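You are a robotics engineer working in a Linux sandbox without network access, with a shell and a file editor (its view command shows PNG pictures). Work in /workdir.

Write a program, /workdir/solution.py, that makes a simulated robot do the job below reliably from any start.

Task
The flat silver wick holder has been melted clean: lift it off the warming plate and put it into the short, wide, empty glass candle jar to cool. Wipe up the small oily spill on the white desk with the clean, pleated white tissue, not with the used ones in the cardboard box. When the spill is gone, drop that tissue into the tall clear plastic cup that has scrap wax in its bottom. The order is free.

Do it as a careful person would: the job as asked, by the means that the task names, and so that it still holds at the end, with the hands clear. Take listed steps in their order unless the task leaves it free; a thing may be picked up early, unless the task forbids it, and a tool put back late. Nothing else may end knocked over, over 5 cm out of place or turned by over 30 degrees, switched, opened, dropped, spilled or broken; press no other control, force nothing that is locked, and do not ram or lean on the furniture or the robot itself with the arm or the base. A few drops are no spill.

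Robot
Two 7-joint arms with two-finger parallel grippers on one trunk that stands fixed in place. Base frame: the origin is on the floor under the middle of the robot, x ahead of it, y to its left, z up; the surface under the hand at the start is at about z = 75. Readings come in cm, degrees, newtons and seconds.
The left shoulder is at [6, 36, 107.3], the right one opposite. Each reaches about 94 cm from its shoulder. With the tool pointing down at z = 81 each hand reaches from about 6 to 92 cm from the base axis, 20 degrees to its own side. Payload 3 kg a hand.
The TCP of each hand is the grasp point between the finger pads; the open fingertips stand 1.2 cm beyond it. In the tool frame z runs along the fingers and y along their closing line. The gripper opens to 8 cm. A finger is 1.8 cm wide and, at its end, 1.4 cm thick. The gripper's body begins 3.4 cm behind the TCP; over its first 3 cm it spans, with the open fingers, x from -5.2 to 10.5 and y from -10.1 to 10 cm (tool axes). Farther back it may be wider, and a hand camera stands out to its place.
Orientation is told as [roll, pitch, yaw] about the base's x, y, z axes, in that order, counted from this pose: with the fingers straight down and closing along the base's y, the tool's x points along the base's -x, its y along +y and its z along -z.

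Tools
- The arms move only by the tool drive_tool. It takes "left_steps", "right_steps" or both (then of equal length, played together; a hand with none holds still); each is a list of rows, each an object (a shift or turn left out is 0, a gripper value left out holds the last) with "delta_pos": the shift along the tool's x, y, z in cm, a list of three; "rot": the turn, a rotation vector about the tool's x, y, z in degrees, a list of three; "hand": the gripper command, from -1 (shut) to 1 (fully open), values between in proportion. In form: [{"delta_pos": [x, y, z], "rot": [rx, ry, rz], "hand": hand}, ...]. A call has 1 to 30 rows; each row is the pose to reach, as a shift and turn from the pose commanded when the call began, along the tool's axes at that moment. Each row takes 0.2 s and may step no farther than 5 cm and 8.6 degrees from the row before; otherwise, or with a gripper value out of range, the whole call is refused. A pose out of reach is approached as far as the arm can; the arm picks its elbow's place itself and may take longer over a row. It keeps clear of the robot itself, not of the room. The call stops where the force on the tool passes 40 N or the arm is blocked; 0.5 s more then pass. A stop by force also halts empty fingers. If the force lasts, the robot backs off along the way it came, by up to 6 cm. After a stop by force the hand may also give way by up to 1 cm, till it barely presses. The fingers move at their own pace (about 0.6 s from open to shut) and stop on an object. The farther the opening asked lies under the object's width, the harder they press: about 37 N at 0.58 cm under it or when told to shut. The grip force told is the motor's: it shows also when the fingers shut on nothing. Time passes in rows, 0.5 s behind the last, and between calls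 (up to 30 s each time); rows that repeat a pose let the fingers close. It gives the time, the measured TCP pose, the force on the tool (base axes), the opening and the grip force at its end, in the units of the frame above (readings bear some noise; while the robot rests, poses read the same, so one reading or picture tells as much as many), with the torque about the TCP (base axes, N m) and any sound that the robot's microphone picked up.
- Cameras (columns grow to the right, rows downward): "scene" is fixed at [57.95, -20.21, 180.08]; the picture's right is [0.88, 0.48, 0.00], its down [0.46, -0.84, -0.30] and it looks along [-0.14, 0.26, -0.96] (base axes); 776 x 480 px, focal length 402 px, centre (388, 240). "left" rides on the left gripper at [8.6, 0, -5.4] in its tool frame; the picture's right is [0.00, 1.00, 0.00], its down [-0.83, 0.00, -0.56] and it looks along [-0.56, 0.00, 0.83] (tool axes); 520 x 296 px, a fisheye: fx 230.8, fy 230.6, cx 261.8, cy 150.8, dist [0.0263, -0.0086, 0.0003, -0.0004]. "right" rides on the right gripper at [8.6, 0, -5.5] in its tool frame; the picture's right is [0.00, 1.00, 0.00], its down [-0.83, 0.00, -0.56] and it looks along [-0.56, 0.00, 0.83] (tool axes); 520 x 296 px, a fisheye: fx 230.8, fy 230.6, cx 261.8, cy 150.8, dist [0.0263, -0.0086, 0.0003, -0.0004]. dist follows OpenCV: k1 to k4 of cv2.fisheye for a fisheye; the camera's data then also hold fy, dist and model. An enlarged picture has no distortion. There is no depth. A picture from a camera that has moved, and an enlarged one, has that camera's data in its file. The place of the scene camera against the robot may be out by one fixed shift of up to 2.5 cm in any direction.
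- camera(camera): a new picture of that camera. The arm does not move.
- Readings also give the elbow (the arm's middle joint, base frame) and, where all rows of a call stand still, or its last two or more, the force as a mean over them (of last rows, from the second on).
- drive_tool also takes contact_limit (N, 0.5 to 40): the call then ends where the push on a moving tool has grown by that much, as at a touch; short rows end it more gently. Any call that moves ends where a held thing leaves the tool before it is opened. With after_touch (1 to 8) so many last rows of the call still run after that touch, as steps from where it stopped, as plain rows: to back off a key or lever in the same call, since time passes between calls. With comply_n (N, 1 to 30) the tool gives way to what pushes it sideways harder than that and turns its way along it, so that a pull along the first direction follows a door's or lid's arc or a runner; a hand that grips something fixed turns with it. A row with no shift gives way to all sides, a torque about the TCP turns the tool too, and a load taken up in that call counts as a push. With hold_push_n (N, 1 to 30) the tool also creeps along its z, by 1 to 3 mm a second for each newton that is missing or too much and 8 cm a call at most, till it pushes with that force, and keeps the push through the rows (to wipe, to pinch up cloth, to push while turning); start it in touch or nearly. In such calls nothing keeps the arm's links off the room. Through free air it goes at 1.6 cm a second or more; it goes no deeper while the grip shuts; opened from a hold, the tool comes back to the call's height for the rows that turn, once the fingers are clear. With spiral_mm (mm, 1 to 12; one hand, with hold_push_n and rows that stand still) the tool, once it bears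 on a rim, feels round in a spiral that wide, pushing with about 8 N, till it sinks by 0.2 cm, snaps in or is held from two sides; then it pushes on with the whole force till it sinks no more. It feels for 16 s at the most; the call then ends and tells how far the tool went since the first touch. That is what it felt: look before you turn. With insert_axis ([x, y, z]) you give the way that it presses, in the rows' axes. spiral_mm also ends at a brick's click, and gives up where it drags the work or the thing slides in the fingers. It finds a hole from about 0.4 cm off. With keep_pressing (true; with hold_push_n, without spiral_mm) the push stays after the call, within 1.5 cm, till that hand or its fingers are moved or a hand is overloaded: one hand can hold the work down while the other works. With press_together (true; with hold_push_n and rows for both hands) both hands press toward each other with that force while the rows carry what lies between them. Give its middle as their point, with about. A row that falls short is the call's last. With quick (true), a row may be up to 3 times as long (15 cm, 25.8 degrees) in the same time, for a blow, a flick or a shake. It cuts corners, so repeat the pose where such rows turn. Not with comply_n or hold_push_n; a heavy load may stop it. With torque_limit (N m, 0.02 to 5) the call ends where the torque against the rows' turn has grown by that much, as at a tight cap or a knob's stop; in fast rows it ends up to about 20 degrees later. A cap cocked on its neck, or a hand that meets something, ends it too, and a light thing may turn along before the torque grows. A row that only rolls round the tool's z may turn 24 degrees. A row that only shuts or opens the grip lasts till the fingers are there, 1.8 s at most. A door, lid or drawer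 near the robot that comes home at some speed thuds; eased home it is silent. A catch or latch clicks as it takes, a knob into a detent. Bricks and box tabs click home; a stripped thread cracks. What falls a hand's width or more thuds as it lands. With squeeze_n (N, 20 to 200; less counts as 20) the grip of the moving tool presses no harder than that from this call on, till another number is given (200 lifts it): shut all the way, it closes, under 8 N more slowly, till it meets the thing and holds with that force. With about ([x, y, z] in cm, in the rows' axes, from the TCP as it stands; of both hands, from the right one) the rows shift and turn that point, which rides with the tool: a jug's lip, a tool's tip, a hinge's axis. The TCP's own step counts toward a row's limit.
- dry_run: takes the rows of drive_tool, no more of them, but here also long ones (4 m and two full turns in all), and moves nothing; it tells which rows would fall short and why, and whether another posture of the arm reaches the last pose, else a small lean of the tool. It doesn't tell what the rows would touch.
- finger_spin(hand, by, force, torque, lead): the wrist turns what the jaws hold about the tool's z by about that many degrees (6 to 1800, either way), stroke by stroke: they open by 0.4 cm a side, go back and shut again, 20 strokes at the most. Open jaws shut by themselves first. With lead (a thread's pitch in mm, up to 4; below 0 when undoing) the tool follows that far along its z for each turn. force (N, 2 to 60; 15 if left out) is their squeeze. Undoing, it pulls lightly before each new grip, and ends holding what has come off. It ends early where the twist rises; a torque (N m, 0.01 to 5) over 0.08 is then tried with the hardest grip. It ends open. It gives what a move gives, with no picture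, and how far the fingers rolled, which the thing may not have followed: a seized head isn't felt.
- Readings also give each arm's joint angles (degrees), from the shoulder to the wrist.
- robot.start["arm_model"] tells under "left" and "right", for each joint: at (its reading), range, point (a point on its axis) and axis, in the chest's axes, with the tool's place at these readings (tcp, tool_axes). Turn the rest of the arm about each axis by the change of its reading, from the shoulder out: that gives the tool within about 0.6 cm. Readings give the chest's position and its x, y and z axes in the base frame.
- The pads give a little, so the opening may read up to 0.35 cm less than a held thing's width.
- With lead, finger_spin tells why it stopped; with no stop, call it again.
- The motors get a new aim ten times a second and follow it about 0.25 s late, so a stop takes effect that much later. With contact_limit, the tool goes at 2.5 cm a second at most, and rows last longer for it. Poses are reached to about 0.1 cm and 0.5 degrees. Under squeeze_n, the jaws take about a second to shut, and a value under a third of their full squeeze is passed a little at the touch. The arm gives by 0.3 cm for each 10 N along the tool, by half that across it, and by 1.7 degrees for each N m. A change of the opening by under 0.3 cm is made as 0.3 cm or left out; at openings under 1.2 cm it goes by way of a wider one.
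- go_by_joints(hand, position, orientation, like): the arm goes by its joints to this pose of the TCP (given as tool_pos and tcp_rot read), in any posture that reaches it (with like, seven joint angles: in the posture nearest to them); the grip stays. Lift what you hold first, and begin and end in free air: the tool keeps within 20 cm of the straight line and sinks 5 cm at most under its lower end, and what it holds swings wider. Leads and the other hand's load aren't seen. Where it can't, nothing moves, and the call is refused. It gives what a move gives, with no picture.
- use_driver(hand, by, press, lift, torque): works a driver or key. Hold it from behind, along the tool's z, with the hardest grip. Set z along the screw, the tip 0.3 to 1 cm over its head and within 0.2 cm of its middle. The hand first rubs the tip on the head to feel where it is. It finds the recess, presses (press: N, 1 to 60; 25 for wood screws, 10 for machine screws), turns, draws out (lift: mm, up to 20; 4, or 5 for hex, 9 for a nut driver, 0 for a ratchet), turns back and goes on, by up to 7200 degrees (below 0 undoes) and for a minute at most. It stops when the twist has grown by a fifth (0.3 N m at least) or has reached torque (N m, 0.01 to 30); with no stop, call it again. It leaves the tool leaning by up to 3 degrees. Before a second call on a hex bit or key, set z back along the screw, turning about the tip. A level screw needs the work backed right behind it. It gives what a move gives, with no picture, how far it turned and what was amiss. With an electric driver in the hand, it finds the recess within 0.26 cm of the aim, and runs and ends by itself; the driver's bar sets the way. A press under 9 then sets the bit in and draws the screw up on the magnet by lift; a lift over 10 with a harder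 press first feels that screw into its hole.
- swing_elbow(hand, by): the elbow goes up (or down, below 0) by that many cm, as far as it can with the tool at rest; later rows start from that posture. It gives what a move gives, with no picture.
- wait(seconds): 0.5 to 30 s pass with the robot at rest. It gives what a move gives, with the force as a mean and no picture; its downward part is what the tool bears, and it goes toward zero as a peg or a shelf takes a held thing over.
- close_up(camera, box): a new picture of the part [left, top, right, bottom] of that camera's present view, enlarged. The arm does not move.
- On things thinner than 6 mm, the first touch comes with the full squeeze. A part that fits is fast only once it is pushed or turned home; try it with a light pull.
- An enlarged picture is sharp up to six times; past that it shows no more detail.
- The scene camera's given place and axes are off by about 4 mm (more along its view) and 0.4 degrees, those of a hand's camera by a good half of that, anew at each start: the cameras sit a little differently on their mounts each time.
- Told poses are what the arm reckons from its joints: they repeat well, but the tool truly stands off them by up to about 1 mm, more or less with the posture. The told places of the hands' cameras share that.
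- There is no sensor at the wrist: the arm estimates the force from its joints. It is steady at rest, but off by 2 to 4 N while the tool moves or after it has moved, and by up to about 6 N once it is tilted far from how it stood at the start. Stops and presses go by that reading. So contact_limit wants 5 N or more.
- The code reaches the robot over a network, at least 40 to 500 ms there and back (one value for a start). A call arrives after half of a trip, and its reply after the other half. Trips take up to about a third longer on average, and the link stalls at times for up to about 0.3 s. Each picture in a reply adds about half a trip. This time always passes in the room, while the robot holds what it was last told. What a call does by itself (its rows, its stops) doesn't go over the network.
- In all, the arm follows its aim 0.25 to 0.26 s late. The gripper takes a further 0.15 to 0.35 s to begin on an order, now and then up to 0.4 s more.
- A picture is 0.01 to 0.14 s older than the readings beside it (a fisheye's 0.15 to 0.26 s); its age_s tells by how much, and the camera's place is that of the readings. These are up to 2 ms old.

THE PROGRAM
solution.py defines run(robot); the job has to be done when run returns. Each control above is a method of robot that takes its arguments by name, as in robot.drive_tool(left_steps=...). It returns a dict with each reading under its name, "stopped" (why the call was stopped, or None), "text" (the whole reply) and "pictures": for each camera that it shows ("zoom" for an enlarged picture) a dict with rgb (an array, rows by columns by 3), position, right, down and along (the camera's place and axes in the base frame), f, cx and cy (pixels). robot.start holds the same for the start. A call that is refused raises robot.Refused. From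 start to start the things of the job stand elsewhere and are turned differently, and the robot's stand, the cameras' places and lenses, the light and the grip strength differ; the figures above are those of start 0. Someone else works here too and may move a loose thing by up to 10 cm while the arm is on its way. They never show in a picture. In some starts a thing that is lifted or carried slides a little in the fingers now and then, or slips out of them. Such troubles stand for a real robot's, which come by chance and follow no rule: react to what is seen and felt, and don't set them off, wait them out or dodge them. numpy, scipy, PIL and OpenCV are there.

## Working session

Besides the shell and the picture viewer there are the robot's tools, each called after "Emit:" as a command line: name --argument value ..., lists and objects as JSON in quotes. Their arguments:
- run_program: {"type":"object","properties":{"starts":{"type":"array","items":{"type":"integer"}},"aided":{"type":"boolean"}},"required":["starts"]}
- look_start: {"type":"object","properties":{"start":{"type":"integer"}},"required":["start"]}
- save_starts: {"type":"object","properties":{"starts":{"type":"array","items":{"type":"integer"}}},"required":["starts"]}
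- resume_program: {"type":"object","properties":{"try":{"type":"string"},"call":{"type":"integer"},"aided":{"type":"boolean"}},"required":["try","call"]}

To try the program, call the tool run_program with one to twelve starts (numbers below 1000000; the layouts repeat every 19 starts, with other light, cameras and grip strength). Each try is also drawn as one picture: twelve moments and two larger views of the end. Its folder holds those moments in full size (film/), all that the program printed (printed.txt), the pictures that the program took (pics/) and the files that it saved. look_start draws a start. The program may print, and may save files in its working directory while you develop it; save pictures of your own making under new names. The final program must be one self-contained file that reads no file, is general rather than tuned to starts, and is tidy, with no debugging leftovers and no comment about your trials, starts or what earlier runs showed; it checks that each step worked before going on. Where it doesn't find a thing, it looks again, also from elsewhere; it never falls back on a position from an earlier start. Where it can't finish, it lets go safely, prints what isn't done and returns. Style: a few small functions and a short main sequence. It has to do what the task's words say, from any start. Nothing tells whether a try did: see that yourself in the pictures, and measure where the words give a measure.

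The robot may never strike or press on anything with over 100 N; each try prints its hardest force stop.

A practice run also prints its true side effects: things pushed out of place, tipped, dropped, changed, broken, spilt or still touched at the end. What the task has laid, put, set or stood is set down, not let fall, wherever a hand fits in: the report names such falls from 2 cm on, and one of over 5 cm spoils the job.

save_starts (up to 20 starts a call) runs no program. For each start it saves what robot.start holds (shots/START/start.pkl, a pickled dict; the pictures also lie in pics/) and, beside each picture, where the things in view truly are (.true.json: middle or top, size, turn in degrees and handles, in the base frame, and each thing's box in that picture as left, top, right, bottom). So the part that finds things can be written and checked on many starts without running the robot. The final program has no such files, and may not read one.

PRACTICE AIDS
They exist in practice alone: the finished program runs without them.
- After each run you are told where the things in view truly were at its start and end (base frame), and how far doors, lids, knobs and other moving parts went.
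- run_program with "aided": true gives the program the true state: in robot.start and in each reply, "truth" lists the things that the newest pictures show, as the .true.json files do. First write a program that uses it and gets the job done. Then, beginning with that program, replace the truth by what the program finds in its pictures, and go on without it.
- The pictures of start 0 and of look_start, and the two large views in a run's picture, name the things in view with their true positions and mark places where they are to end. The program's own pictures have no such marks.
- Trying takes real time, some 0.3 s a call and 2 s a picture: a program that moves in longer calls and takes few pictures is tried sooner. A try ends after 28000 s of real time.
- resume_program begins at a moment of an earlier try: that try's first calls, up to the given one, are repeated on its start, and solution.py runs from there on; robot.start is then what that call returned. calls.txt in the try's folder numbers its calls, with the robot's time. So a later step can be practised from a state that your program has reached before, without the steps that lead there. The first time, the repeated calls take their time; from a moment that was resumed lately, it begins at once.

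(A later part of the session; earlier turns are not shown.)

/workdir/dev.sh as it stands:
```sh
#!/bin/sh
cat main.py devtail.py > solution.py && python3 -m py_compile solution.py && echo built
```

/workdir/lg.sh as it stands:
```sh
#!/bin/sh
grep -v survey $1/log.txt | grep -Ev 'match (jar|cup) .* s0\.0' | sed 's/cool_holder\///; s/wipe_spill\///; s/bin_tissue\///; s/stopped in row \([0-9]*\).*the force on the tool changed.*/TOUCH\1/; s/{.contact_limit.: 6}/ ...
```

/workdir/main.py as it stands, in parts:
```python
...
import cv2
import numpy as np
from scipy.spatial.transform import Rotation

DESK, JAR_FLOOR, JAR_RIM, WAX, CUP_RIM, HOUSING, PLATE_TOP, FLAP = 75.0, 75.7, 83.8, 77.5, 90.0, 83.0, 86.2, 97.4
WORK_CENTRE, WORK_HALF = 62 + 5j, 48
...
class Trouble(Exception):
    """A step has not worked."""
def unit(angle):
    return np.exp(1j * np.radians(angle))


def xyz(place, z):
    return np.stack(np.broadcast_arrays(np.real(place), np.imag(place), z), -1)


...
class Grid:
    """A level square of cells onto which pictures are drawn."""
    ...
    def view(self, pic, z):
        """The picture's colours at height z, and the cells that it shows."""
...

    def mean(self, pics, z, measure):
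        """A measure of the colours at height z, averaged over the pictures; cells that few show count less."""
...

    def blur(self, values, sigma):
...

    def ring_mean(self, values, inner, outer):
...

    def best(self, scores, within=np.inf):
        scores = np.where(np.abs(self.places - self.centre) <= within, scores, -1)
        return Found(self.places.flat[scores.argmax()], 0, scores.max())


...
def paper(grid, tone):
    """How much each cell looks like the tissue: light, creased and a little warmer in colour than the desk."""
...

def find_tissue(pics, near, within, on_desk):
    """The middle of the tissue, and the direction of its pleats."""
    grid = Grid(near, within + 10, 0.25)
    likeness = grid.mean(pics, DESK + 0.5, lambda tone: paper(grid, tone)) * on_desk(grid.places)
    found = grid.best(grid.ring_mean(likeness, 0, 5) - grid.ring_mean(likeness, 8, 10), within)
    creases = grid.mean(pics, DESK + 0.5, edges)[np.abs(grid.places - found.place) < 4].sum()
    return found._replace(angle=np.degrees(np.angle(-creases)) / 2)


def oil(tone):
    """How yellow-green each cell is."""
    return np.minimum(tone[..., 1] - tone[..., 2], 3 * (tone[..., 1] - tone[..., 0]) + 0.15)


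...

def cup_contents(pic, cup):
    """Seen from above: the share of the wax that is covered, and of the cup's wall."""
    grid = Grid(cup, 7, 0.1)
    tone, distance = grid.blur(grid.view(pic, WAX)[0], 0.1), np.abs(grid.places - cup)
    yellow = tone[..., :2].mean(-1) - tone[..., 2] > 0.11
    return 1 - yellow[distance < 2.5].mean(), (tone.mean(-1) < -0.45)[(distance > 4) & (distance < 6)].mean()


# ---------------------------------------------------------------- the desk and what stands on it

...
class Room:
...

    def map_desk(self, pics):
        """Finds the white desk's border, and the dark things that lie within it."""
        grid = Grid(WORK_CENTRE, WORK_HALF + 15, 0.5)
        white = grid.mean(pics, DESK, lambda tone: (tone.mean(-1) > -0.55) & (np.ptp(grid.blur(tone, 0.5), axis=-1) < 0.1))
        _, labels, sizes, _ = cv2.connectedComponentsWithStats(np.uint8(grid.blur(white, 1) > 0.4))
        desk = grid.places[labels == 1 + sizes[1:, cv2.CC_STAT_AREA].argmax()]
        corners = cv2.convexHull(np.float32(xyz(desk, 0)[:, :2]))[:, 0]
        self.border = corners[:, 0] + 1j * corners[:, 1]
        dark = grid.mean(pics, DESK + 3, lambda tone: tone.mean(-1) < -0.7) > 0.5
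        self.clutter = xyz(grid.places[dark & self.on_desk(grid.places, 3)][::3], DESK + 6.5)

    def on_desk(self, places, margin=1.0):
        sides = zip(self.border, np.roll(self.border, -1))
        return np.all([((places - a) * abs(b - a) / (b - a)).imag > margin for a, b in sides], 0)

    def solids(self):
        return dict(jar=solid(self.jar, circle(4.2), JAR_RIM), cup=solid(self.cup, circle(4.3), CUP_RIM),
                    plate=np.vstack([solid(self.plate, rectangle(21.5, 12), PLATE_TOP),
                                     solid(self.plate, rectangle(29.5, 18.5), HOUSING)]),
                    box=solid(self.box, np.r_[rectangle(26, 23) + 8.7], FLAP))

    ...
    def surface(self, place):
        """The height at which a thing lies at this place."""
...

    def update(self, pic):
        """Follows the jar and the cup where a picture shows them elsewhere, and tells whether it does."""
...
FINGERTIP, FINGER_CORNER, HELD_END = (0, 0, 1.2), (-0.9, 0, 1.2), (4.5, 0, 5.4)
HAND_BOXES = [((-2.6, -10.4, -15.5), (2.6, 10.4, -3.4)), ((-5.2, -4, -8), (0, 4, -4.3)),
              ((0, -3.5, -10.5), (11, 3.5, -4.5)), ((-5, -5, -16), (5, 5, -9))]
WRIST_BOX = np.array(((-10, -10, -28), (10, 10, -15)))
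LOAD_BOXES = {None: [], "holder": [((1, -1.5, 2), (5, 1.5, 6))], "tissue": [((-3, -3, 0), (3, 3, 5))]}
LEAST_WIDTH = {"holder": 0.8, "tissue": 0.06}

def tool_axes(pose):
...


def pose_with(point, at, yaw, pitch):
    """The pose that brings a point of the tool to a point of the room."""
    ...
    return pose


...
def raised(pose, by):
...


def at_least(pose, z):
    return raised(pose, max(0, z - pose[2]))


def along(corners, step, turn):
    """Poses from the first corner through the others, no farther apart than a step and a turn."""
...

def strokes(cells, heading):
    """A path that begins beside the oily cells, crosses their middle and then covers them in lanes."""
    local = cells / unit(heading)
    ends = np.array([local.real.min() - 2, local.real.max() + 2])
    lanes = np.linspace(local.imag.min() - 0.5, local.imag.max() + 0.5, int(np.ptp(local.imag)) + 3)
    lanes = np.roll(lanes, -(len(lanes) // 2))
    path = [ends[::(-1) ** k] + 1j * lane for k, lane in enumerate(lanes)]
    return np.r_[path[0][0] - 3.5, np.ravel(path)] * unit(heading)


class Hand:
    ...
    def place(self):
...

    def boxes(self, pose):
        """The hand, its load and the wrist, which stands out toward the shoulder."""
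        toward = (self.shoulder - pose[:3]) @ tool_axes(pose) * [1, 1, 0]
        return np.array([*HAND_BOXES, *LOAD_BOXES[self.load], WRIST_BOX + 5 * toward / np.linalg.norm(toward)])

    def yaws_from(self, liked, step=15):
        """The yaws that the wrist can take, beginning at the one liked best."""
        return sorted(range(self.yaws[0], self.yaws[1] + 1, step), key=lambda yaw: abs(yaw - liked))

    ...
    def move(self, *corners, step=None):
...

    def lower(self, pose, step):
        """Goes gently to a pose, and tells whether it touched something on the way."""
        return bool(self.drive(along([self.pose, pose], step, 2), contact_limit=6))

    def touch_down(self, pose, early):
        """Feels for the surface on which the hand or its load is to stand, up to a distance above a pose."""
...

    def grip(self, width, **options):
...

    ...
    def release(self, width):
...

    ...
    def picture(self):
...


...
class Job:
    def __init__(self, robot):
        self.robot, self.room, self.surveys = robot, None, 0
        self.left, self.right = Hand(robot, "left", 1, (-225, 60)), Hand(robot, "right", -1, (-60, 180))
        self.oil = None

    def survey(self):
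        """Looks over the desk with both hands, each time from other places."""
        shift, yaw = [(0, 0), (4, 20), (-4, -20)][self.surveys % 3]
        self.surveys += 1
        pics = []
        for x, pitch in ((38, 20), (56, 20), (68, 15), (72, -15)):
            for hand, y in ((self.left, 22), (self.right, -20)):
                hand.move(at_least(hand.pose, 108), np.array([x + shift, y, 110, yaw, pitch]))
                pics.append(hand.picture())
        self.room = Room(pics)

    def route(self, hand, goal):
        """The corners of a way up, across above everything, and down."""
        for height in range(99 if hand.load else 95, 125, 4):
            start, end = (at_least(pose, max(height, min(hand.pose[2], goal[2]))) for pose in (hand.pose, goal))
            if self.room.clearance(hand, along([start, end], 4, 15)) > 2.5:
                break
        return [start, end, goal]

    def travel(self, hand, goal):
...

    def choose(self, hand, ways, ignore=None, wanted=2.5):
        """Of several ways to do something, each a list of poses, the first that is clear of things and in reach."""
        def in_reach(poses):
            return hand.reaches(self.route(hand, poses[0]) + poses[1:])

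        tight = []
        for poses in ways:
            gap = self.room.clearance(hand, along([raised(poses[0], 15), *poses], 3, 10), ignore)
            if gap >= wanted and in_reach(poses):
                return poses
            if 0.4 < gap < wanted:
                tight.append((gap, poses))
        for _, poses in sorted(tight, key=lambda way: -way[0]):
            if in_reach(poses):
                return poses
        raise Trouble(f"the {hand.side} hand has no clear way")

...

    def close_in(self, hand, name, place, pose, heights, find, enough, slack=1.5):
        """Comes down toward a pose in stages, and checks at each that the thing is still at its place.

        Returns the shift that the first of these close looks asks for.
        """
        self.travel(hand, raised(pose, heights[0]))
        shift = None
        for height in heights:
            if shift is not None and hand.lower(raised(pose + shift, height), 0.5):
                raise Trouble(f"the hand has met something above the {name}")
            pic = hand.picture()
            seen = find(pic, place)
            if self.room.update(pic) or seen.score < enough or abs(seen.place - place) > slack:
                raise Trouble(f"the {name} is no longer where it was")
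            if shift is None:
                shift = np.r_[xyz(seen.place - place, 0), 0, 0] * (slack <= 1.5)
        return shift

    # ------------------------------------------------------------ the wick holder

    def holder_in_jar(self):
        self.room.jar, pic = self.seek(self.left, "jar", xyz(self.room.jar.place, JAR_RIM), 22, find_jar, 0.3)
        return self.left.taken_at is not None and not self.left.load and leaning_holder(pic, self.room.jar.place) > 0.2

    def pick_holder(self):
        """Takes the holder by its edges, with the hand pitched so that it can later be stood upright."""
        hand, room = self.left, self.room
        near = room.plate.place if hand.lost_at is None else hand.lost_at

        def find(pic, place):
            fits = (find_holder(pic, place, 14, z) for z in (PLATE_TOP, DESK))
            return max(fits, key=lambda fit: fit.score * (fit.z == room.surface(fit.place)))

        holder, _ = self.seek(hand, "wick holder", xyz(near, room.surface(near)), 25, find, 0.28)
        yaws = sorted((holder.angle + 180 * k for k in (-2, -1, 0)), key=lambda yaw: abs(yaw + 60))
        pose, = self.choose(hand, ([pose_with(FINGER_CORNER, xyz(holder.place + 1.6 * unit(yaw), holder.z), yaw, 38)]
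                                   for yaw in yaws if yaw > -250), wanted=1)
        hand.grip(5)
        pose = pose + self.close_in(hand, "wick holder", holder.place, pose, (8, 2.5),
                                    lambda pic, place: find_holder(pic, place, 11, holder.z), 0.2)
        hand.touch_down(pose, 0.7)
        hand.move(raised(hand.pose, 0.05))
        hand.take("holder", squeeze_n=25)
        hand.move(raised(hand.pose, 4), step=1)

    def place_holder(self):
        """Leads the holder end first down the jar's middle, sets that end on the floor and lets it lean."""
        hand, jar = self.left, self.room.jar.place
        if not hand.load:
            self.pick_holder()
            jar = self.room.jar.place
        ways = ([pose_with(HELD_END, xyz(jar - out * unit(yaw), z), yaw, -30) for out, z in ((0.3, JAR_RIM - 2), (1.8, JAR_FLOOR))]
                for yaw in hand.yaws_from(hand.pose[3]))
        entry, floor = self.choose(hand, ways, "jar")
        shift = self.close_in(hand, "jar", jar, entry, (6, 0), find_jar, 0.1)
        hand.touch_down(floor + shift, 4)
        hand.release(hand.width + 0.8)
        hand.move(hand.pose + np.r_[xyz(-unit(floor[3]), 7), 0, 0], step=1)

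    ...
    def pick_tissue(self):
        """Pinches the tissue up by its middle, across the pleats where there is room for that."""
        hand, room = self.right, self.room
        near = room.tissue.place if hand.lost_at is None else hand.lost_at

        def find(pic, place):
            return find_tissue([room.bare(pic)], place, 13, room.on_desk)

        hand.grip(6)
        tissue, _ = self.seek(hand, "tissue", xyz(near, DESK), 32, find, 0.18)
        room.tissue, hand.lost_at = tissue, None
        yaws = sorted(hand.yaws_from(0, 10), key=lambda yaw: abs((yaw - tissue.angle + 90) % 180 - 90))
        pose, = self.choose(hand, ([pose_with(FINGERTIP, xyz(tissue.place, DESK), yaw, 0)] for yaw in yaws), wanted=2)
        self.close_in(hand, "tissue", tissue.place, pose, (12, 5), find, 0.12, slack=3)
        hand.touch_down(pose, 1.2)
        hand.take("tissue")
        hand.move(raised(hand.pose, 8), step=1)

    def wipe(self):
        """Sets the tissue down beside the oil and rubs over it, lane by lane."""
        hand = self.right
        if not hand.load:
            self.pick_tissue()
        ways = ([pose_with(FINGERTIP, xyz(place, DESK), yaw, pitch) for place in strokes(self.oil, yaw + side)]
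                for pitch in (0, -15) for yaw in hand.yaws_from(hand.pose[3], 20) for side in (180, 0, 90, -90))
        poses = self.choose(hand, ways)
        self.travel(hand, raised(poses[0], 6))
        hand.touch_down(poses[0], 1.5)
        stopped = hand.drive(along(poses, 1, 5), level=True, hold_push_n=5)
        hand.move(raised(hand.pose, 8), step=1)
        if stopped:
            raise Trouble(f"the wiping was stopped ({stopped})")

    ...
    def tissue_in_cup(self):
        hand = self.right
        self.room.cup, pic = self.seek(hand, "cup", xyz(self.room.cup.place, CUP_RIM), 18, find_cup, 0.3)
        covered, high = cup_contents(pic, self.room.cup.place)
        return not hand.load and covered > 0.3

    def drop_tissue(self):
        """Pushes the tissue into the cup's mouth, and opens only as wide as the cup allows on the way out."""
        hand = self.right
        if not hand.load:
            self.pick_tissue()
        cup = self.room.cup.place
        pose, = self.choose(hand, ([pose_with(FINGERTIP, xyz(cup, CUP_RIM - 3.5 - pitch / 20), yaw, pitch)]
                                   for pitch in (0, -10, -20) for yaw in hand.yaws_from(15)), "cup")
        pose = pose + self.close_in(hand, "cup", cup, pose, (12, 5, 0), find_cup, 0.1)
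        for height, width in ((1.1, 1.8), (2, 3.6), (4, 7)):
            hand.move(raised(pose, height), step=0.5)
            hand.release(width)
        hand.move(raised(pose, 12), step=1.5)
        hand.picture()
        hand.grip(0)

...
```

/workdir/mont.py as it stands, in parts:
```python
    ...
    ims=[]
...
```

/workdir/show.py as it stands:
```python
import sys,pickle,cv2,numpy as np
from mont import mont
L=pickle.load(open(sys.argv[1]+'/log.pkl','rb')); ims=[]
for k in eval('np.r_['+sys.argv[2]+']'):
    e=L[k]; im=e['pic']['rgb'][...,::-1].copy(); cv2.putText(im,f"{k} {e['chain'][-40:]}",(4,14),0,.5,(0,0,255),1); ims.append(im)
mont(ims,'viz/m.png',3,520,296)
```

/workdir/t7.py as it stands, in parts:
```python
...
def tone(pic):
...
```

View /workdir/viz/m.png

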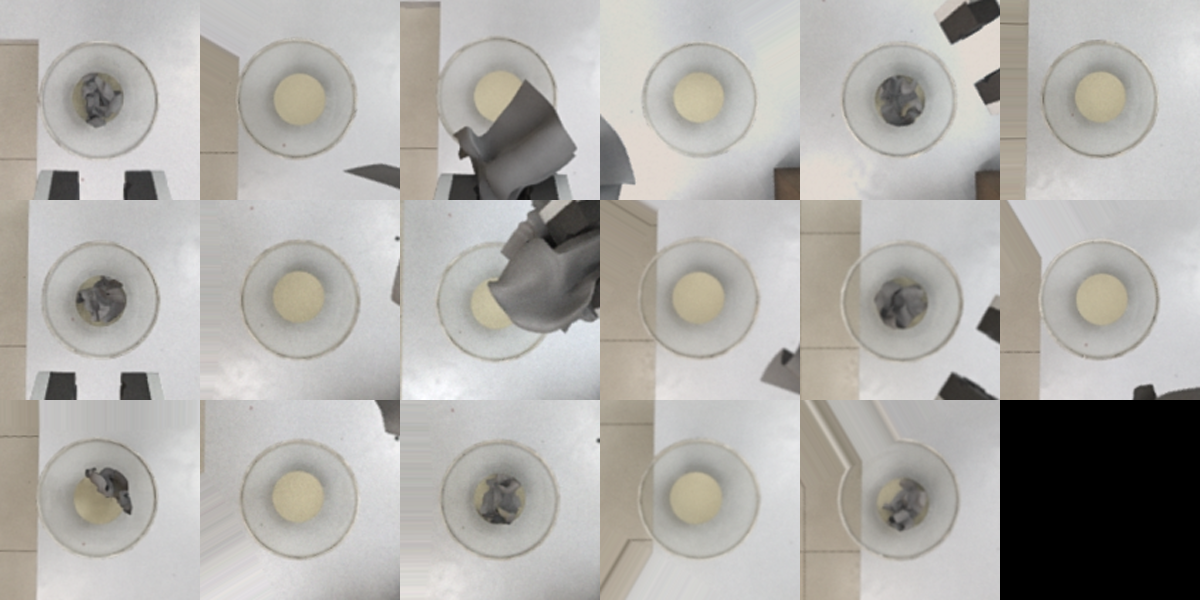

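```bash
cd /workdir && python3 - <<'E'
s=open('main.py').read()
def rep(a,b):
    global s
    assert s.count(a)==1,(s.count(a),a)
    s=s.replace(a,b)
rep("import numpy as np\nfrom scipy.spatial","import numpy as np\nfrom scipy import ndimage\nfrom scipy.spatial")
# grid lookup
rep('''    def best(self, scores, within=np.inf):''','''    def lookup(self, values, places):
        index = (places - self.places[0, 0]) / self.cell
        return ndimage.map_coordinates(values, [index.real, index.imag], order=1)

    def best(self, scores, within=np.inf):''')
# desk
a=s.index("    def map_desk"); b=s.index("    def solids")
s=s[:a]+'''    def map_desk(self, pics):
        """Finds how far within the white desk's border each place lies, and the dark things that lie there."""
        grid = self.grid = Grid(WORK_CENTRE, WORK_HALF + 15, 0.5)
        white = grid.mean(pics, DESK, lambda tone: (tone.mean(-1) > -0.55) & (np.ptp(grid.blur(tone, 0.5), axis=-1) < 0.1))
        labels, _ = ndimage.label(grid.blur(white, 1) > 0.4)
        desk = labels == 1 + np.bincount(labels.ravel())[1:].argmax()
        widened = ndimage.binary_fill_holes(ndimage.distance_transform_edt(~desk, grid.cell) <= 5)
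        self.inset = ndimage.distance_transform_edt(widened, grid.cell) - 5
        dark = grid.mean(pics, DESK + 3, lambda tone: tone.mean(-1) < -0.7) > 0.5
        self.clutter = xyz(grid.places[dark & (self.inset > 3)][::3], DESK + 6.5)

    def on_desk(self, places):
        return self.grid.lookup(self.inset, places) > 1.5

'''+s[b:]
# tissue
a=s.index("def find_tissue"); b=s.index("def oil(")
s=s[:a]+'''def sodden(tone):
    """The cells that are as dark and grey as the tissue once it has soaked up oil."""
    return (tone.mean(-1) < -0.4) & (np.ptp(tone, axis=-1) < 0.2)


def find_tissue(pics, near, within, on_desk):
    """The middle of the tissue, and the direction of its pleats."""
    grid = Grid(near, within + 10, 0.25)
    likeness = grid.mean(pics, DESK + 0.5, lambda tone: paper(grid, tone)) * on_desk(grid.places)
    found = grid.best(grid.ring_mean(likeness, 0, 5) - grid.ring_mean(likeness, 8, 10), within)
    creases = grid.mean(pics, DESK + 0.5, edges)[np.abs(grid.places - found.place) < 4].sum()
    return found._replace(angle=np.degrees(np.angle(-creases)) / 2)


'''+s[b:]
a=s.index("def cup_contents"); b=s.index("# ---------------------------------------------------------------- the desk and")
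s=s[:a]+'''def cup_contents(pic, cup):
    """Seen from above: the shares of the wax and of the cup's rim that the used tissue covers."""
    grid = Grid(cup, 5, 0.1)
    distance = np.abs(grid.places - cup)
    wax, rim = (sodden(tone) & seen for tone, seen in (grid.view(pic, z) for z in (WAX, CUP_RIM)))
    return wax[distance < 3.1].mean(), rim[np.abs(distance - 4.3) < 0.6].mean()


'''+s[b:]
# hand
rep("((-5, -5, -16), (5, 5, -9))]\nWRIST_BOX = np.array(((-10, -10, -28), (10, 10, -15)))","((-5, -5, -28), (5, 5, -9))]\nWRIST_BOX = np.array(((-8, -8, -28), (8, 8, -15)))\nWRIST_BACK, WRIST_ASIDE, ARM_LENGTH = 20.7, 8.8, 71.3")
rep("WRIST_BOX + 5 * toward","WRIST_BOX + 8 * toward")
rep('''    def yaws_from(''','''    def over(self, pose, z):
        """The pose lifted to a height at least, and drawn toward the shoulder where the arm would be too short."""
        pose = raised(pose, max(0, z - pose[2]))
        while True:
            toward = self.shoulder - pose[:3]
            local = toward @ tool_axes(pose)
            if np.hypot(np.hypot(*local[:2]) - WRIST_ASIDE, local[2] + WRIST_BACK) < ARM_LENGTH:
                return pose
            pose[:2] += 0.2 * toward[:2] / np.hypot(*toward[:2])

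    def yaws_from(''')
rep('''def at_least(pose, z):
    return raised(pose, max(0, z - pose[2]))


''','')
rep("hand.move(at_least(hand.pose, 108), ","hand.move(hand.over(hand.pose, 108), ")
rep("start, end = (at_least(pose, max(","start, end = (hand.over(pose, max(")
rep("along([raised(poses[0], 15), *poses], 3, 10)","along([hand.over(poses[0], poses[0][2] + 15), *poses], 3, 10)")
rep('''    def lower(self''','''    def rise(self, by):
        self.move(self.over(self.pose, self.pose[2] + by), step=1)

    def lower(self''')
rep("        hand.move(raised(hand.pose, 4), step=1)","        hand.rise(4)")
s=s.replace("        hand.move(raised(hand.pose, 8), step=1)","        hand.rise(8)")
a=s.index("    def close_in"); b=s.index("    # ------------------------------------------------------------ the wick holder")
s=s[:a]+'''    def close_in(self, hand, name, place, pose, heights, find, enough, slack=1.5):
        """Comes down toward a pose in stages, and checks at each that the thing is still at its place.

        Returns the shift that the first of these close looks asks for.
        """
        def offset():
            pic = hand.picture()
            seen = find(pic, place)
            if self.room.update(pic) or seen.score < enough or abs(seen.place - place) > slack:
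                raise Trouble(f"the {name} is no longer where it was")
            return np.r_[xyz(seen.place - place, 0), 0, 0]

        self.travel(hand, hand.over(pose, pose[2] + heights[0]))
        shift = offset()
        for height in heights[1:]:
            if hand.lower(raised(pose + shift, height), 0.5):
                raise Trouble(f"the hand has met something above the {name}")
            offset()
        return shift

'''+s[b:]
rep('''        self.close_in(hand, "tissue", tissue.place, pose, (12, 5), find, 0.12, slack=3)''','''        pose = pose + self.close_in(hand, "tissue", tissue.place, pose, (12, 5), find, 0.12, slack=2.5)''')
# holder
rep('''        yaws = sorted((holder.angle + 180 * k for k in (-2, -1, 0)), key=lambda yaw: abs(yaw + 60))
        pose, = self.choose(hand, ([pose_with(FINGER_CORNER, xyz(holder.place + 1.6 * unit(yaw), holder.z), yaw, 38)]
                                   for yaw in yaws if yaw > -250), wanted=1)
''','''        pose, = self.choose(hand, ([grasp] for pitch in (STEEP, 10) for grasp in holder_grasps(holder, pitch)), wanted=1)
''')
rep('''def strokes(''','''def holder_grasps(holder, pitch):
    """The poses that take the holder by its edges, a little off its middle, with the fingertips on the surface."""
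    yaws = sorted((holder.angle + 180 * k for k in (-2, -1, 0)), key=lambda yaw: abs(yaw + 60))
    return [pose_with(FINGER_CORNER, xyz(holder.place + 1.6 * unit(yaw), holder.z), yaw, pitch) for yaw in yaws[:2]]


def strokes(''')
rep('''LEAST_WIDTH = {''','''STEEP, UPENDED = 38, -30  # the pitches at which the holder is taken, and stood in the jar
LEAST_WIDTH = {''')
rep('''        hand, jar = self.left, self.room.jar.place
        if not hand.load:
            self.pick_holder()
            jar = self.room.jar.place
        ways = ([pose_with(HELD_END, xyz(jar - out * unit(yaw), z), yaw, -30) for''','''        hand = self.left
        while not hand.load or hand.taken_at[4] < STEEP - 5:
            self.relay_holder() if hand.load else self.pick_holder()
        jar = self.room.jar.place
        ways = ([pose_with(HELD_END, xyz(jar - out * unit(yaw), z), yaw, UPENDED) for''')
rep('''    def place_holder(self):''','''    def relay_holder(self):
        """Lays a holder that could not be taken steeply along the plate, where it can."""
        hand = self.left
        grasps = holder_grasps(self.room.plate._replace(z=PLATE_TOP), hand.taken_at[4])
        pose, = self.choose(hand, ([grasp] for grasp in grasps), "plate")
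        self.travel(hand, raised(pose, 4))
        hand.touch_down(pose, 1.5)
        hand.release(5)
        hand.rise(4)

    def place_holder(self):''')
rep('''        while not hand.load or hand.taken_at[4] < STEEP - 5:
            self.relay_holder() if hand.load else self.pick_holder()
''','''        if not hand.load:
            self.pick_holder()
        if hand.taken_at[4] < STEEP - 5:
            return self.relay_holder()
''')
# wipe
rep('''        ways = ([pose_with(FINGERTIP, xyz(place, DESK), yaw, pitch) for place in strokes(self.oil, yaw + side)]
                for pitch in (0, -15) for yaw in hand.yaws_from(hand.pose[3], 20) for side in (180, 0, 90, -90))''','''        ways = ([pose_with(FINGERTIP, xyz(place, DESK), yaw, 0) for place in strokes(self.oil, yaw + side)]
                for yaw in hand.yaws_from(hand.pose[3], 20) for side in (180, 0, 90, -90))''')
# cup
rep('''        covered, high = cup_contents(pic, self.room.cup.place)
        return not hand.load and covered > 0.3''','''        wax, rim = cup_contents(pic, self.room.cup.place)
        self.on_rim = wax > 0.05 and rim > 0.1
        return not hand.load and wax > 0.05 and not self.on_rim''')
rep('''        if not hand.load:
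            self.pick_tissue()
        cup = self.room.cup.place''','''        if not hand.load and not self.on_rim:
            self.pick_tissue()
        cup = self.room.cup.place''')
rep("        self.oil = None\n","        self.oil, self.on_rim = None, False\n")
rep('''        pose, = self.choose(hand, ([pose_with(FINGERTIP, xyz(cup, CUP_RIM - 3.5 - pitch / 20), yaw, pitch)]
                                   for pitch in (0, -10, -20) for yaw in hand.yaws_from(15)), "cup")''','''        ways = ([pose_with(FINGERTIP, xyz(cup, CUP_RIM - depth - pitch / 20), yaw, pitch) for depth in (-8.5, 3.5)]
                for pitch in (0, -10, -20) for yaw in hand.yaws_from(15))
        clear, pose = self.choose(hand, ways, "cup")''')
rep('''        hand.move(raised(pose, 12), step=1.5)
        hand.picture()
        hand.grip(0)''','''        hand.rise(8)
        hand.grip(0)
        if hand.width > LEAST_WIDTH["tissue"]:
            hand.load = "tissue"''')
rep("        clear, pose = self.choose","        _, pose = self.choose")
open('main.py','w').write(s)
E
./dev.sh
```

```text
built
```

Emit:
run_program --starts '[42,44,12,14]' --aided true

```text
start 42: the program ran to its end; ended at 685 s after 419 calls; force stops 0; side effects: none; picture: runs/016_start42/film.png
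truly, at the start (base frame, cm): waxy wick holder middle [62.7, 23.6, 86.6], turned -94.0 degrees; empty candle jar middle [37.1, 27.8, 79.4], turned 10.0 degrees; tissue middle [58.9, -12.7, 75.5], its own corners [[51.7, -11.7, 75.0], [57.5, -19.8, 75.2], [66.1, -13.8, 75.4], [60.1, -5.5, 75.0]], 85% lying open; plastic cup middle [54.1, -26.3, 82.5], turned -22.0 degrees; warming plate middle [64.1, 20.1, 80.6], turned -82.0 degrees; front box flap middle [87.1, 3.1, 97.4], turned to 181.1 degrees (shut 0.0, open 200.0); warming plate dial middle [55.2, 17.5, 79.5], turned to 0.0 degrees (shut 0.0, open 210.0); warming plate switch middle [66.8, 5.5, 80.6], turned to -0.0 degrees (shut 0.0, open 24.0); left box flap middle [99.4, 19.0, 98.8], turned to 158.1 degrees (shut 0.0, open 200.0); used tissue middle [92.8, 2.9, 95.9], its own corners [[90.9, 3.3, 98.5], [91.5, 1.3, 97.9], [96.2, -0.5, 94.3], [92.9, 7.4, 95.4]], 90% lying open
truly, at the end (base frame, cm): waxy wick holder middle [62.6, 22.7, 86.6], turned -87.0 degrees; empty candle jar middle [37.1, 27.8, 79.4], turned 10.0 degrees; tissue middle [53.1, -26.7, 79.1], its own corners [[51.8, -27.4, 82.5], [53.5, -29.3, 80.1], [56.8, -27.1, 78.0], [52.2, -24.4, 77.4]], 15% lying open; plastic cup middle [54.1, -26.3, 82.5], turned -22.0 degrees; heat gun switch middle [60.8, 54.0, 80.3], turned to -0.0 degrees (shut 0.0, open 24.0); heat gun cord middle [64.9, 75.1, 94.7]; heat gun middle [60.0, 50.2, 77.4], turned -103.0 degrees
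truly, parts that move: front box flap turns from 0 (shut) to 200 (open) degrees: 181.1 at the start, 181.1 to 181.1 on the way, 181.1 at the end; warming plate dial turns from 0 (shut) to 210 (open) degrees: 0 at the start, 0 to 0 on the way, 0 at the end; warming plate switch turns from 0 (shut) to 24 (open) degrees: -0 at the start, -0 to -0 on the way, -0 at the end; left box flap turns from 0 (shut) to 200 (open) degrees: 158.1 at the start, 158.1 to 158.1 on the way, 158.1 at the end; heat gun switch turns from 0 (shut) to 24 (open) degrees: -0 at the start, -0 to -0 on the way, -0 at the end; right box flap turns from 0 (shut) to 200 (open) degrees: 136.1 at the start, 136.1 to 136.1 on the way, 136.1 at the end; tare key slides from 0 (shut) to 2 (open) mm: -0 at the start, -0 to -0 on the way, -0 at the end
Looking again: the left hand did not get there (stopped in row 4 (left hand): the held thing left the tool; the commanded pose is now the measured one)
Looking again: the holder is not in the fingers
Looking again: the wick holder is not to be seen
Looking again: the wick holder is not to be seen
Looking again: the wick holder is not to be seen
Looking again: the wick holder is not to be seen
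Looking again: the wick holder is not to be seen
Looking again: the wick holder is not to be seen
Looking again: the wick holder is not to be seen
Not done: the wick holder is not in the jar

start 44: the program ran to its end; ended at 225 s after 142 calls; force stops 0; side effects: none; picture: runs/016_start44/film.png
truly, at the start (base frame, cm): waxy wick holder middle [68.5, 22.3, 86.6], turned -16.0 degrees; empty candle jar middle [50.3, -1.7, 79.4], turned 36.0 degrees; tissue middle [63.9, -12.7, 75.5], its own corners [[56.7, -11.7, 75.0], [62.5, -19.8, 75.2], [71.1, -13.8, 75.4], [65.1, -5.5, 75.0]], 85% lying open; plastic cup middle [72.6, -28.7, 82.5], turned -44.0 degrees; warming plate middle [69.1, 20.1, 80.6], turned -82.0 degrees; front box flap middle [92.1, 3.1, 97.4], turned to 181.1 degrees (shut 0.0, open 200.0); warming plate dial middle [60.2, 17.5, 79.5], turned to 0.0 degrees (shut 0.0, open 210.0); warming plate switch middle [71.8, 5.5, 80.6], turned to -0.0 degrees (shut 0.0, open 24.0)
truly, at the end (base frame, cm): waxy wick holder middle [49.9, -1.5, 80.0], turned -18.0 degrees; empty candle jar middle [50.0, -1.5, 79.4], turned 35.0 degrees; tissue middle [73.1, -28.5, 78.6], its own corners [[74.2, -30.0, 80.9], [75.1, -29.1, 77.6], [70.4, -29.5, 77.4], [74.2, -26.4, 79.4]], 16% lying open; plastic cup middle [72.6, -28.7, 82.5], turned -44.0 degrees; heat gun switch middle [65.8, 54.0, 80.3], turned to -0.0 degrees (shut 0.0, open 24.0); heat gun cord middle [69.9, 75.1, 94.7]; heat gun middle [65.0, 50.2, 77.4], turned -103.0 degrees
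truly, parts that move: front box flap turns from 0 (shut) to 200 (open) degrees: 181.1 at the start, 181.1 to 181.1 on the way, 181.1 at the end; warming plate dial turns from 0 (shut) to 210 (open) degrees: 0 at the start, 0 to 0 on the way, 0 at the end; warming plate switch turns from 0 (shut) to 24 (open) degrees: -0 at the start, -0 to -0 on the way, -0 at the end; heat gun switch turns from 0 (shut) to 24 (open) degrees: -0 at the start, -0 to -0 on the way, -0 at the end; left box flap turns from 0 (shut) to 200 (open) degrees: 158.1 at the start, 158.1 to 158.1 on the way, 158.1 at the end; right box flap turns from 0 (shut) to 200 (open) degrees: 136.1 at the start, 136.1 to 136.1 on the way, 136.1 at the end

start 12: the program ran to its end; ended at 277 s after 615 calls; force stops 0; side effects: none; picture: runs/016_start12/film.png
truly, at the start (base frame, cm): waxy wick holder middle [68.7, 26.9, 86.6], turned 8.0 degrees; empty candle jar middle [38.3, -5.0, 79.4], turned -48.0 degrees; tissue middle [63.9, -12.7, 75.5], its own corners [[56.7, -11.7, 75.0], [62.5, -19.8, 75.2], [71.1, -13.8, 75.4], [65.1, -5.5, 75.0]], 85% lying open; plastic cup middle [88.7, -25.7, 82.5], turned -110.0 degrees; warming plate dial middle [60.2, 17.5, 79.5], turned to 0.0 degrees (shut 0.0, open 210.0); warming plate middle [69.1, 20.1, 80.6], turned -82.0 degrees
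truly, at the end (base frame, cm): waxy wick holder middle [38.6, -5.0, 80.3], turned 13.0 degrees; empty candle jar middle [38.1, -5.0, 79.4], turned -48.0 degrees; tissue middle [63.1, -12.6, 75.4], its own corners [[59.1, -10.9, 75.0], [62.2, -16.3, 75.0], [67.6, -14.7, 75.0], [63.2, -8.9, 75.0]], 34% lying open; plastic cup middle [88.7, -25.7, 82.5], turned -110.0 degrees; heat gun switch middle [65.8, 54.0, 80.3], turned to -0.0 degrees (shut 0.0, open 24.0); heat gun cord middle [69.9, 75.1, 94.7]; heat gun middle [65.0, 50.2, 77.4], turned -103.0 degrees
truly, parts that move: warming plate dial turns from 0 (shut) to 210 (open) degrees: 0 at the start, 0 to 0 on the way, 0 at the end; warming plate switch turns from 0 (shut) to 24 (open) degrees: -0 at the start, -0 to -0 on the way, -0 at the end; front box flap turns from 0 (shut) to 200 (open) degrees: 181.1 at the start, 181.1 to 181.1 on the way, 181.1 at the end; heat gun switch turns from 0 (shut) to 24 (open) degrees: -0 at the start, -0 to -0 on the way, -0 at the end; tare key slides from 0 (shut) to 2 (open) mm: -0 at the start, -0 to -0 on the way, -0 at the end; right box flap turns from 0 (shut) to 200 (open) degrees: 136.1 at the start, 136.1 to 136.1 on the way, 136.1 at the end; left box flap turns from 0 (shut) to 200 (open) degrees: 158.1 at the start, 158.1 to 158.1 on the way, 158.1 at the end
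Looking again: the right hand has no clear way
Looking again: the right hand has no clear way
Looking again: the right hand has no clear way
Looking again: row 1 steps farther than a row can; nothing moved
Looking again: the right hand has no clear way
Looking again: the right hand has no clear way
Looking again: the right hand has no clear way
Looking again: the right hand has no clear way
Looking again: the right hand has no clear way
Not done: the tissue is not in the cup

start 14: the program ran to its end; ended at 251 s after 145 calls; force stops 0; side effects: none; picture: runs/016_start14/film.png
truly, at the start (base frame, cm): waxy wick holder middle [67.8, 23.2, 86.6], turned -167.0 degrees; empty candle jar middle [49.1, 30.0, 79.4], turned 28.0 degrees; tissue middle [63.9, -12.7, 75.5], its own corners [[56.7, -11.7, 75.0], [62.5, -19.8, 75.2], [71.1, -13.8, 75.4], [65.1, -5.5, 75.0]], 85% lying open; plastic cup middle [77.3, -16.9, 82.5], turned -178.0 degrees; warming plate dial middle [60.2, 17.5, 79.5], turned to 0.0 degrees (shut 0.0, open 210.0); warming plate middle [69.1, 20.1, 80.6], turned -82.0 degrees
truly, at the end (base frame, cm): waxy wick holder middle [49.0, 30.2, 80.2], turned -163.0 degrees; empty candle jar middle [48.6, 30.2, 79.4], turned 28.0 degrees; tissue middle [76.7, -16.0, 78.7], its own corners [[75.3, -15.5, 79.9], [74.5, -16.2, 78.5], [75.8, -15.6, 77.9], [77.4, -14.0, 79.3]], 12% lying open; plastic cup middle [77.3, -16.9, 82.5], turned -178.0 degrees; heat gun switch middle [65.8, 54.1, 80.3], turned to -0.0 degrees (shut 0.0, open 24.0); heat gun cord middle [69.8, 75.1, 94.7]; heat gun middle [65.0, 50.2, 77.4], turned -103.0 degrees
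truly, parts that move: warming plate dial turns from 0 (shut) to 210 (open) degrees: 0 at the start, 0 to 0 on the way, 0 at the end; warming plate switch turns from 0 (shut) to 24 (open) degrees: -0 at the start, -0 to -0 on the way, -0 at the end; front box flap turns from 0 (shut) to 200 (open) degrees: 181.1 at the start, 181.1 to 181.1 on the way, 181.1 at the end; heat gun switch turns from 0 (shut) to 24 (open) degrees: -0 at the start, -0 to -0 on the way, -0 at the end; left box flap turns from 0 (shut) to 200 (open) degrees: 158.1 at the start, 158.1 to 158.1 on the way, 158.1 at the end; tare key slides from 0 (shut) to 2 (open) mm: -0 at the start, -0 to -0 on the way, -0 at the end; right box flap turns from 0 (shut) to 200 (open) degrees: 136.1 at the start, 136.1 to 136.1 on the way, 136.1 at the end
```

```bash
cd /workdir && W=170 ./lg.sh runs/016_start42 | grep -v "match" | head -60; python3 show.py runs/016_start42 '9:21'
```

```text
 find_tissue tissue (59.0,-12.2) a37 s0.52 z75.0 err 0.5
 find_spill (42.2,-16.6) a0 s0.14 z75.0 
26 31s achieve/holder_in_jar/seek/look/travel/travel right 9 [45.0, -47.98, 115.04] [0 0 0] w 8.0 0.0 F [ 0 1 -2] 
27 33s achieve/holder_in_jar/seek/look/travel left 8 [41.5, 26.91, 96.5] [ 0 34 -15] w 8.0 0.0 F [ 2 -1 2] 
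29 picture 8 achieve/holder_in_jar/seek/look
31 37s achieve/place_holder/pick_holder/seek/look/travel left 7 [68.0, 19.61, 101.79] [ 0 34 -15] w 8.0 0.1 F [1 0 0] 
33 picture 9 achieve/place_holder/pick_holder/seek/look
 find_holder holder (62.8,23.3) a84 s0.44 z86.2 err 0.3
 find_holder holder (62.2,24.8) a87 s0.27 z75.0 err 1.3
35 44s achieve/place_holder/pick_holder left 1 [67.92, 19.54, 101.8] [ 0 34 -15] w 5.0 0.1 F [1 0 0] 
36 48s achieve/place_holder/pick_holder/close_in/travel left 12 [62.67, 21.67, 95.68] [ 0 38 -96] w 5.0 0.0 F [ 3 -2 -2] 
38 picture 10 achieve/place_holder/pick_holder/close_in
 find_holder holder (62.6,23.7) a87 s0.38 z86.2 err 0.1
39 54s achieve/place_holder/pick_holder/close_in left 11 CL [62.53, 22.02, 90.23] [ 0 38 -96] w 5.0 0.1 F [ 4 -1 0] 
41 picture 11 achieve/place_holder/pick_holder/close_in
 find_holder holder (62.6,23.7) a87 s0.28 z86.2 err 0.1
42 59s achieve/place_holder/pick_holder left 4 CL [62.41, 22.08, 88.7] [ 0 38 -96] w 5.0 0.1 F [ 4 -1 0] 
43 62s achieve/place_holder/pick_holder left 15 CL [62.43, 22.15, 87.71] [ 0 38 -96] w 5.0 0.0 F [ 3 -2 0] TOUCH10
44 62s achieve/place_holder/pick_holder left 1 [62.44, 22.16, 87.71] [ 0 38 -96] w 5.0 0.0 F [ 3 -2 0] 
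45 64s achieve/place_holder/pick_holder left 1 {'squeeze_n': 25} [62.41, 22.14, 87.72] [ 0 38 -96] w 1.65 21.4 F [ 3 -3 0] 
 moved waxy wick holder [62.6, 23.6, 86.6] -> [62.6, 22.7, 86.6] -87.0 0
46 66s achieve/place_holder/pick_holder left 4 [62.36, 22.15, 91.71] [ 0 38 -96] w 0.93 0.0 F [ 2 -2 -1] stopped in row 4 (left hand): the held thing left the tool; the c
!!! Looking again: the left hand did not get there (stopped in row 4 (left hand): the held thing left the tool; the commanded pose is now the measured one)
48 70s achieve/holder_in_jar/seek/look/travel left 14 [35.3, 20.5, 98.75] [ 0 12 -105] w 0.03 0.1 F [ 1 -1 -1] 
!!! Looking again: the holder is not in the fingers
50 71s achieve/holder_in_jar/seek/look/travel left 4 [36.15, 23.71, 96.54] [ 0 34 -105] w 0.03 0.0 F [ 3 -2 0] 
52 picture 12 achieve/holder_in_jar/seek/look
 leaning_holder 0.124056324 
54 75s achieve/place_holder/pick_holder/seek/look/travel left 3 [34.19, 16.57, 90.62] [ 0 34 -105] w 0.03 0.0 F [ 3 -2 -1] 
56 picture 13 achieve/place_holder/pick_holder/seek/look
 find_holder holder (26.9,27.2) a90 s0.26 z86.2 err 36.0
 find_holder holder (22.7,26.2) a99 s0.18 z75.0 err 40.1
58 84s achieve/place_holder/pick_holder/seek/look/travel left 10 [35.53, 20.25, 97.16] [ 0 24 -45] w 0.03 0.1 F [ 1 -1 0] 
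60 picture 14 achieve/place_holder/pick_holder/seek/look
 find_holder holder (23.4,13.5) a81 s0.24 z86.2 err 40.3
 find_holder holder (26.7,15.8) a72 s0.24 z75.0 err 36.6
62 95s achieve/place_holder/pick_holder/seek/look/travel left 18 [35.02, 20.33, 97.12] [ 0 24 -165] w 0.03 0.1 F [ 1 -3 0] 
64 picture 15 achieve/place_holder/pick_holder/seek/look
 find_holder holder (47.8,24.9) a99 s0.20 z86.2 err 15.0
 find_holder holder (26.2,29.3) a81 s0.20 z75.0 err 37.0
!!! Looking again: the wick holder is not to be seen
 find_tissue tissue (58.8,-12.2) a37 s0.51 z75.0 err 0.5
 find_spill (42.2,-17.2) a0 s0.13 z75.0 
91 140s achieve/holder_in_jar/seek/look/travel/travel right 10 [44.97, -47.99, 114.86] [0 0 0] w 8.0 0.1 F [ 1 0 -1] 
92 143s achieve/holder_in_jar/seek/look/travel left 9 [41.42, 28.95, 96.54] [ 0 34 16] w 0.03 0.0 F [1 0 0] 
94 picture 24 achieve/holder_in_jar/seek/look
 leaning_holder 0.11726865 
96 147s achieve/place_holder/pick_holder/seek/look/travel left 3 [39.26, 21.53, 90.74] [ 0 34 15] w 0.03 0.0 F [ 0 -1 1] 
98 picture 25 achieve/place_holder/pick_holder/seek/look
 find_holder holder (27.1,26.6) a90 s0.28 z86.2 err 35.7
 find_holder holder (27.1,13.5) a69 s0.19 z75.0 err 36.7
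100 155s achieve/place_holder/pick_holder/seek/look/travel left 6 [35.43, 20.72, 97.01] [ 0 24 45] w 0.03 0.1 F [0 0 1] 
102 picture 26 achieve/place_holder/pick_holder/seek/look
 find_holder holder (23.7,28.2) a96 s0.24 z86.2 err 39.3
 find_holder holder (26.8,12.4) a111 s0.23 z75.0 err 37.3
104 165s achieve/place_holder/pick_holder/seek/look/travel left 13 [35.5, 20.25, 97.13] [ 0 24 -45] w 0.03 0.1 F [ 1 -1 0] 
106 picture 27 achieve/place_holder/pick_holder/seek/look
 find_holder holder (23.4,13.7) a81 s0.26 z86.2 err 40.2
 find_holder holder (26.7,17.7) a108 s0.23 z75.0 err 36.2
!!! Looking again: the wick holder is not to be seen
```

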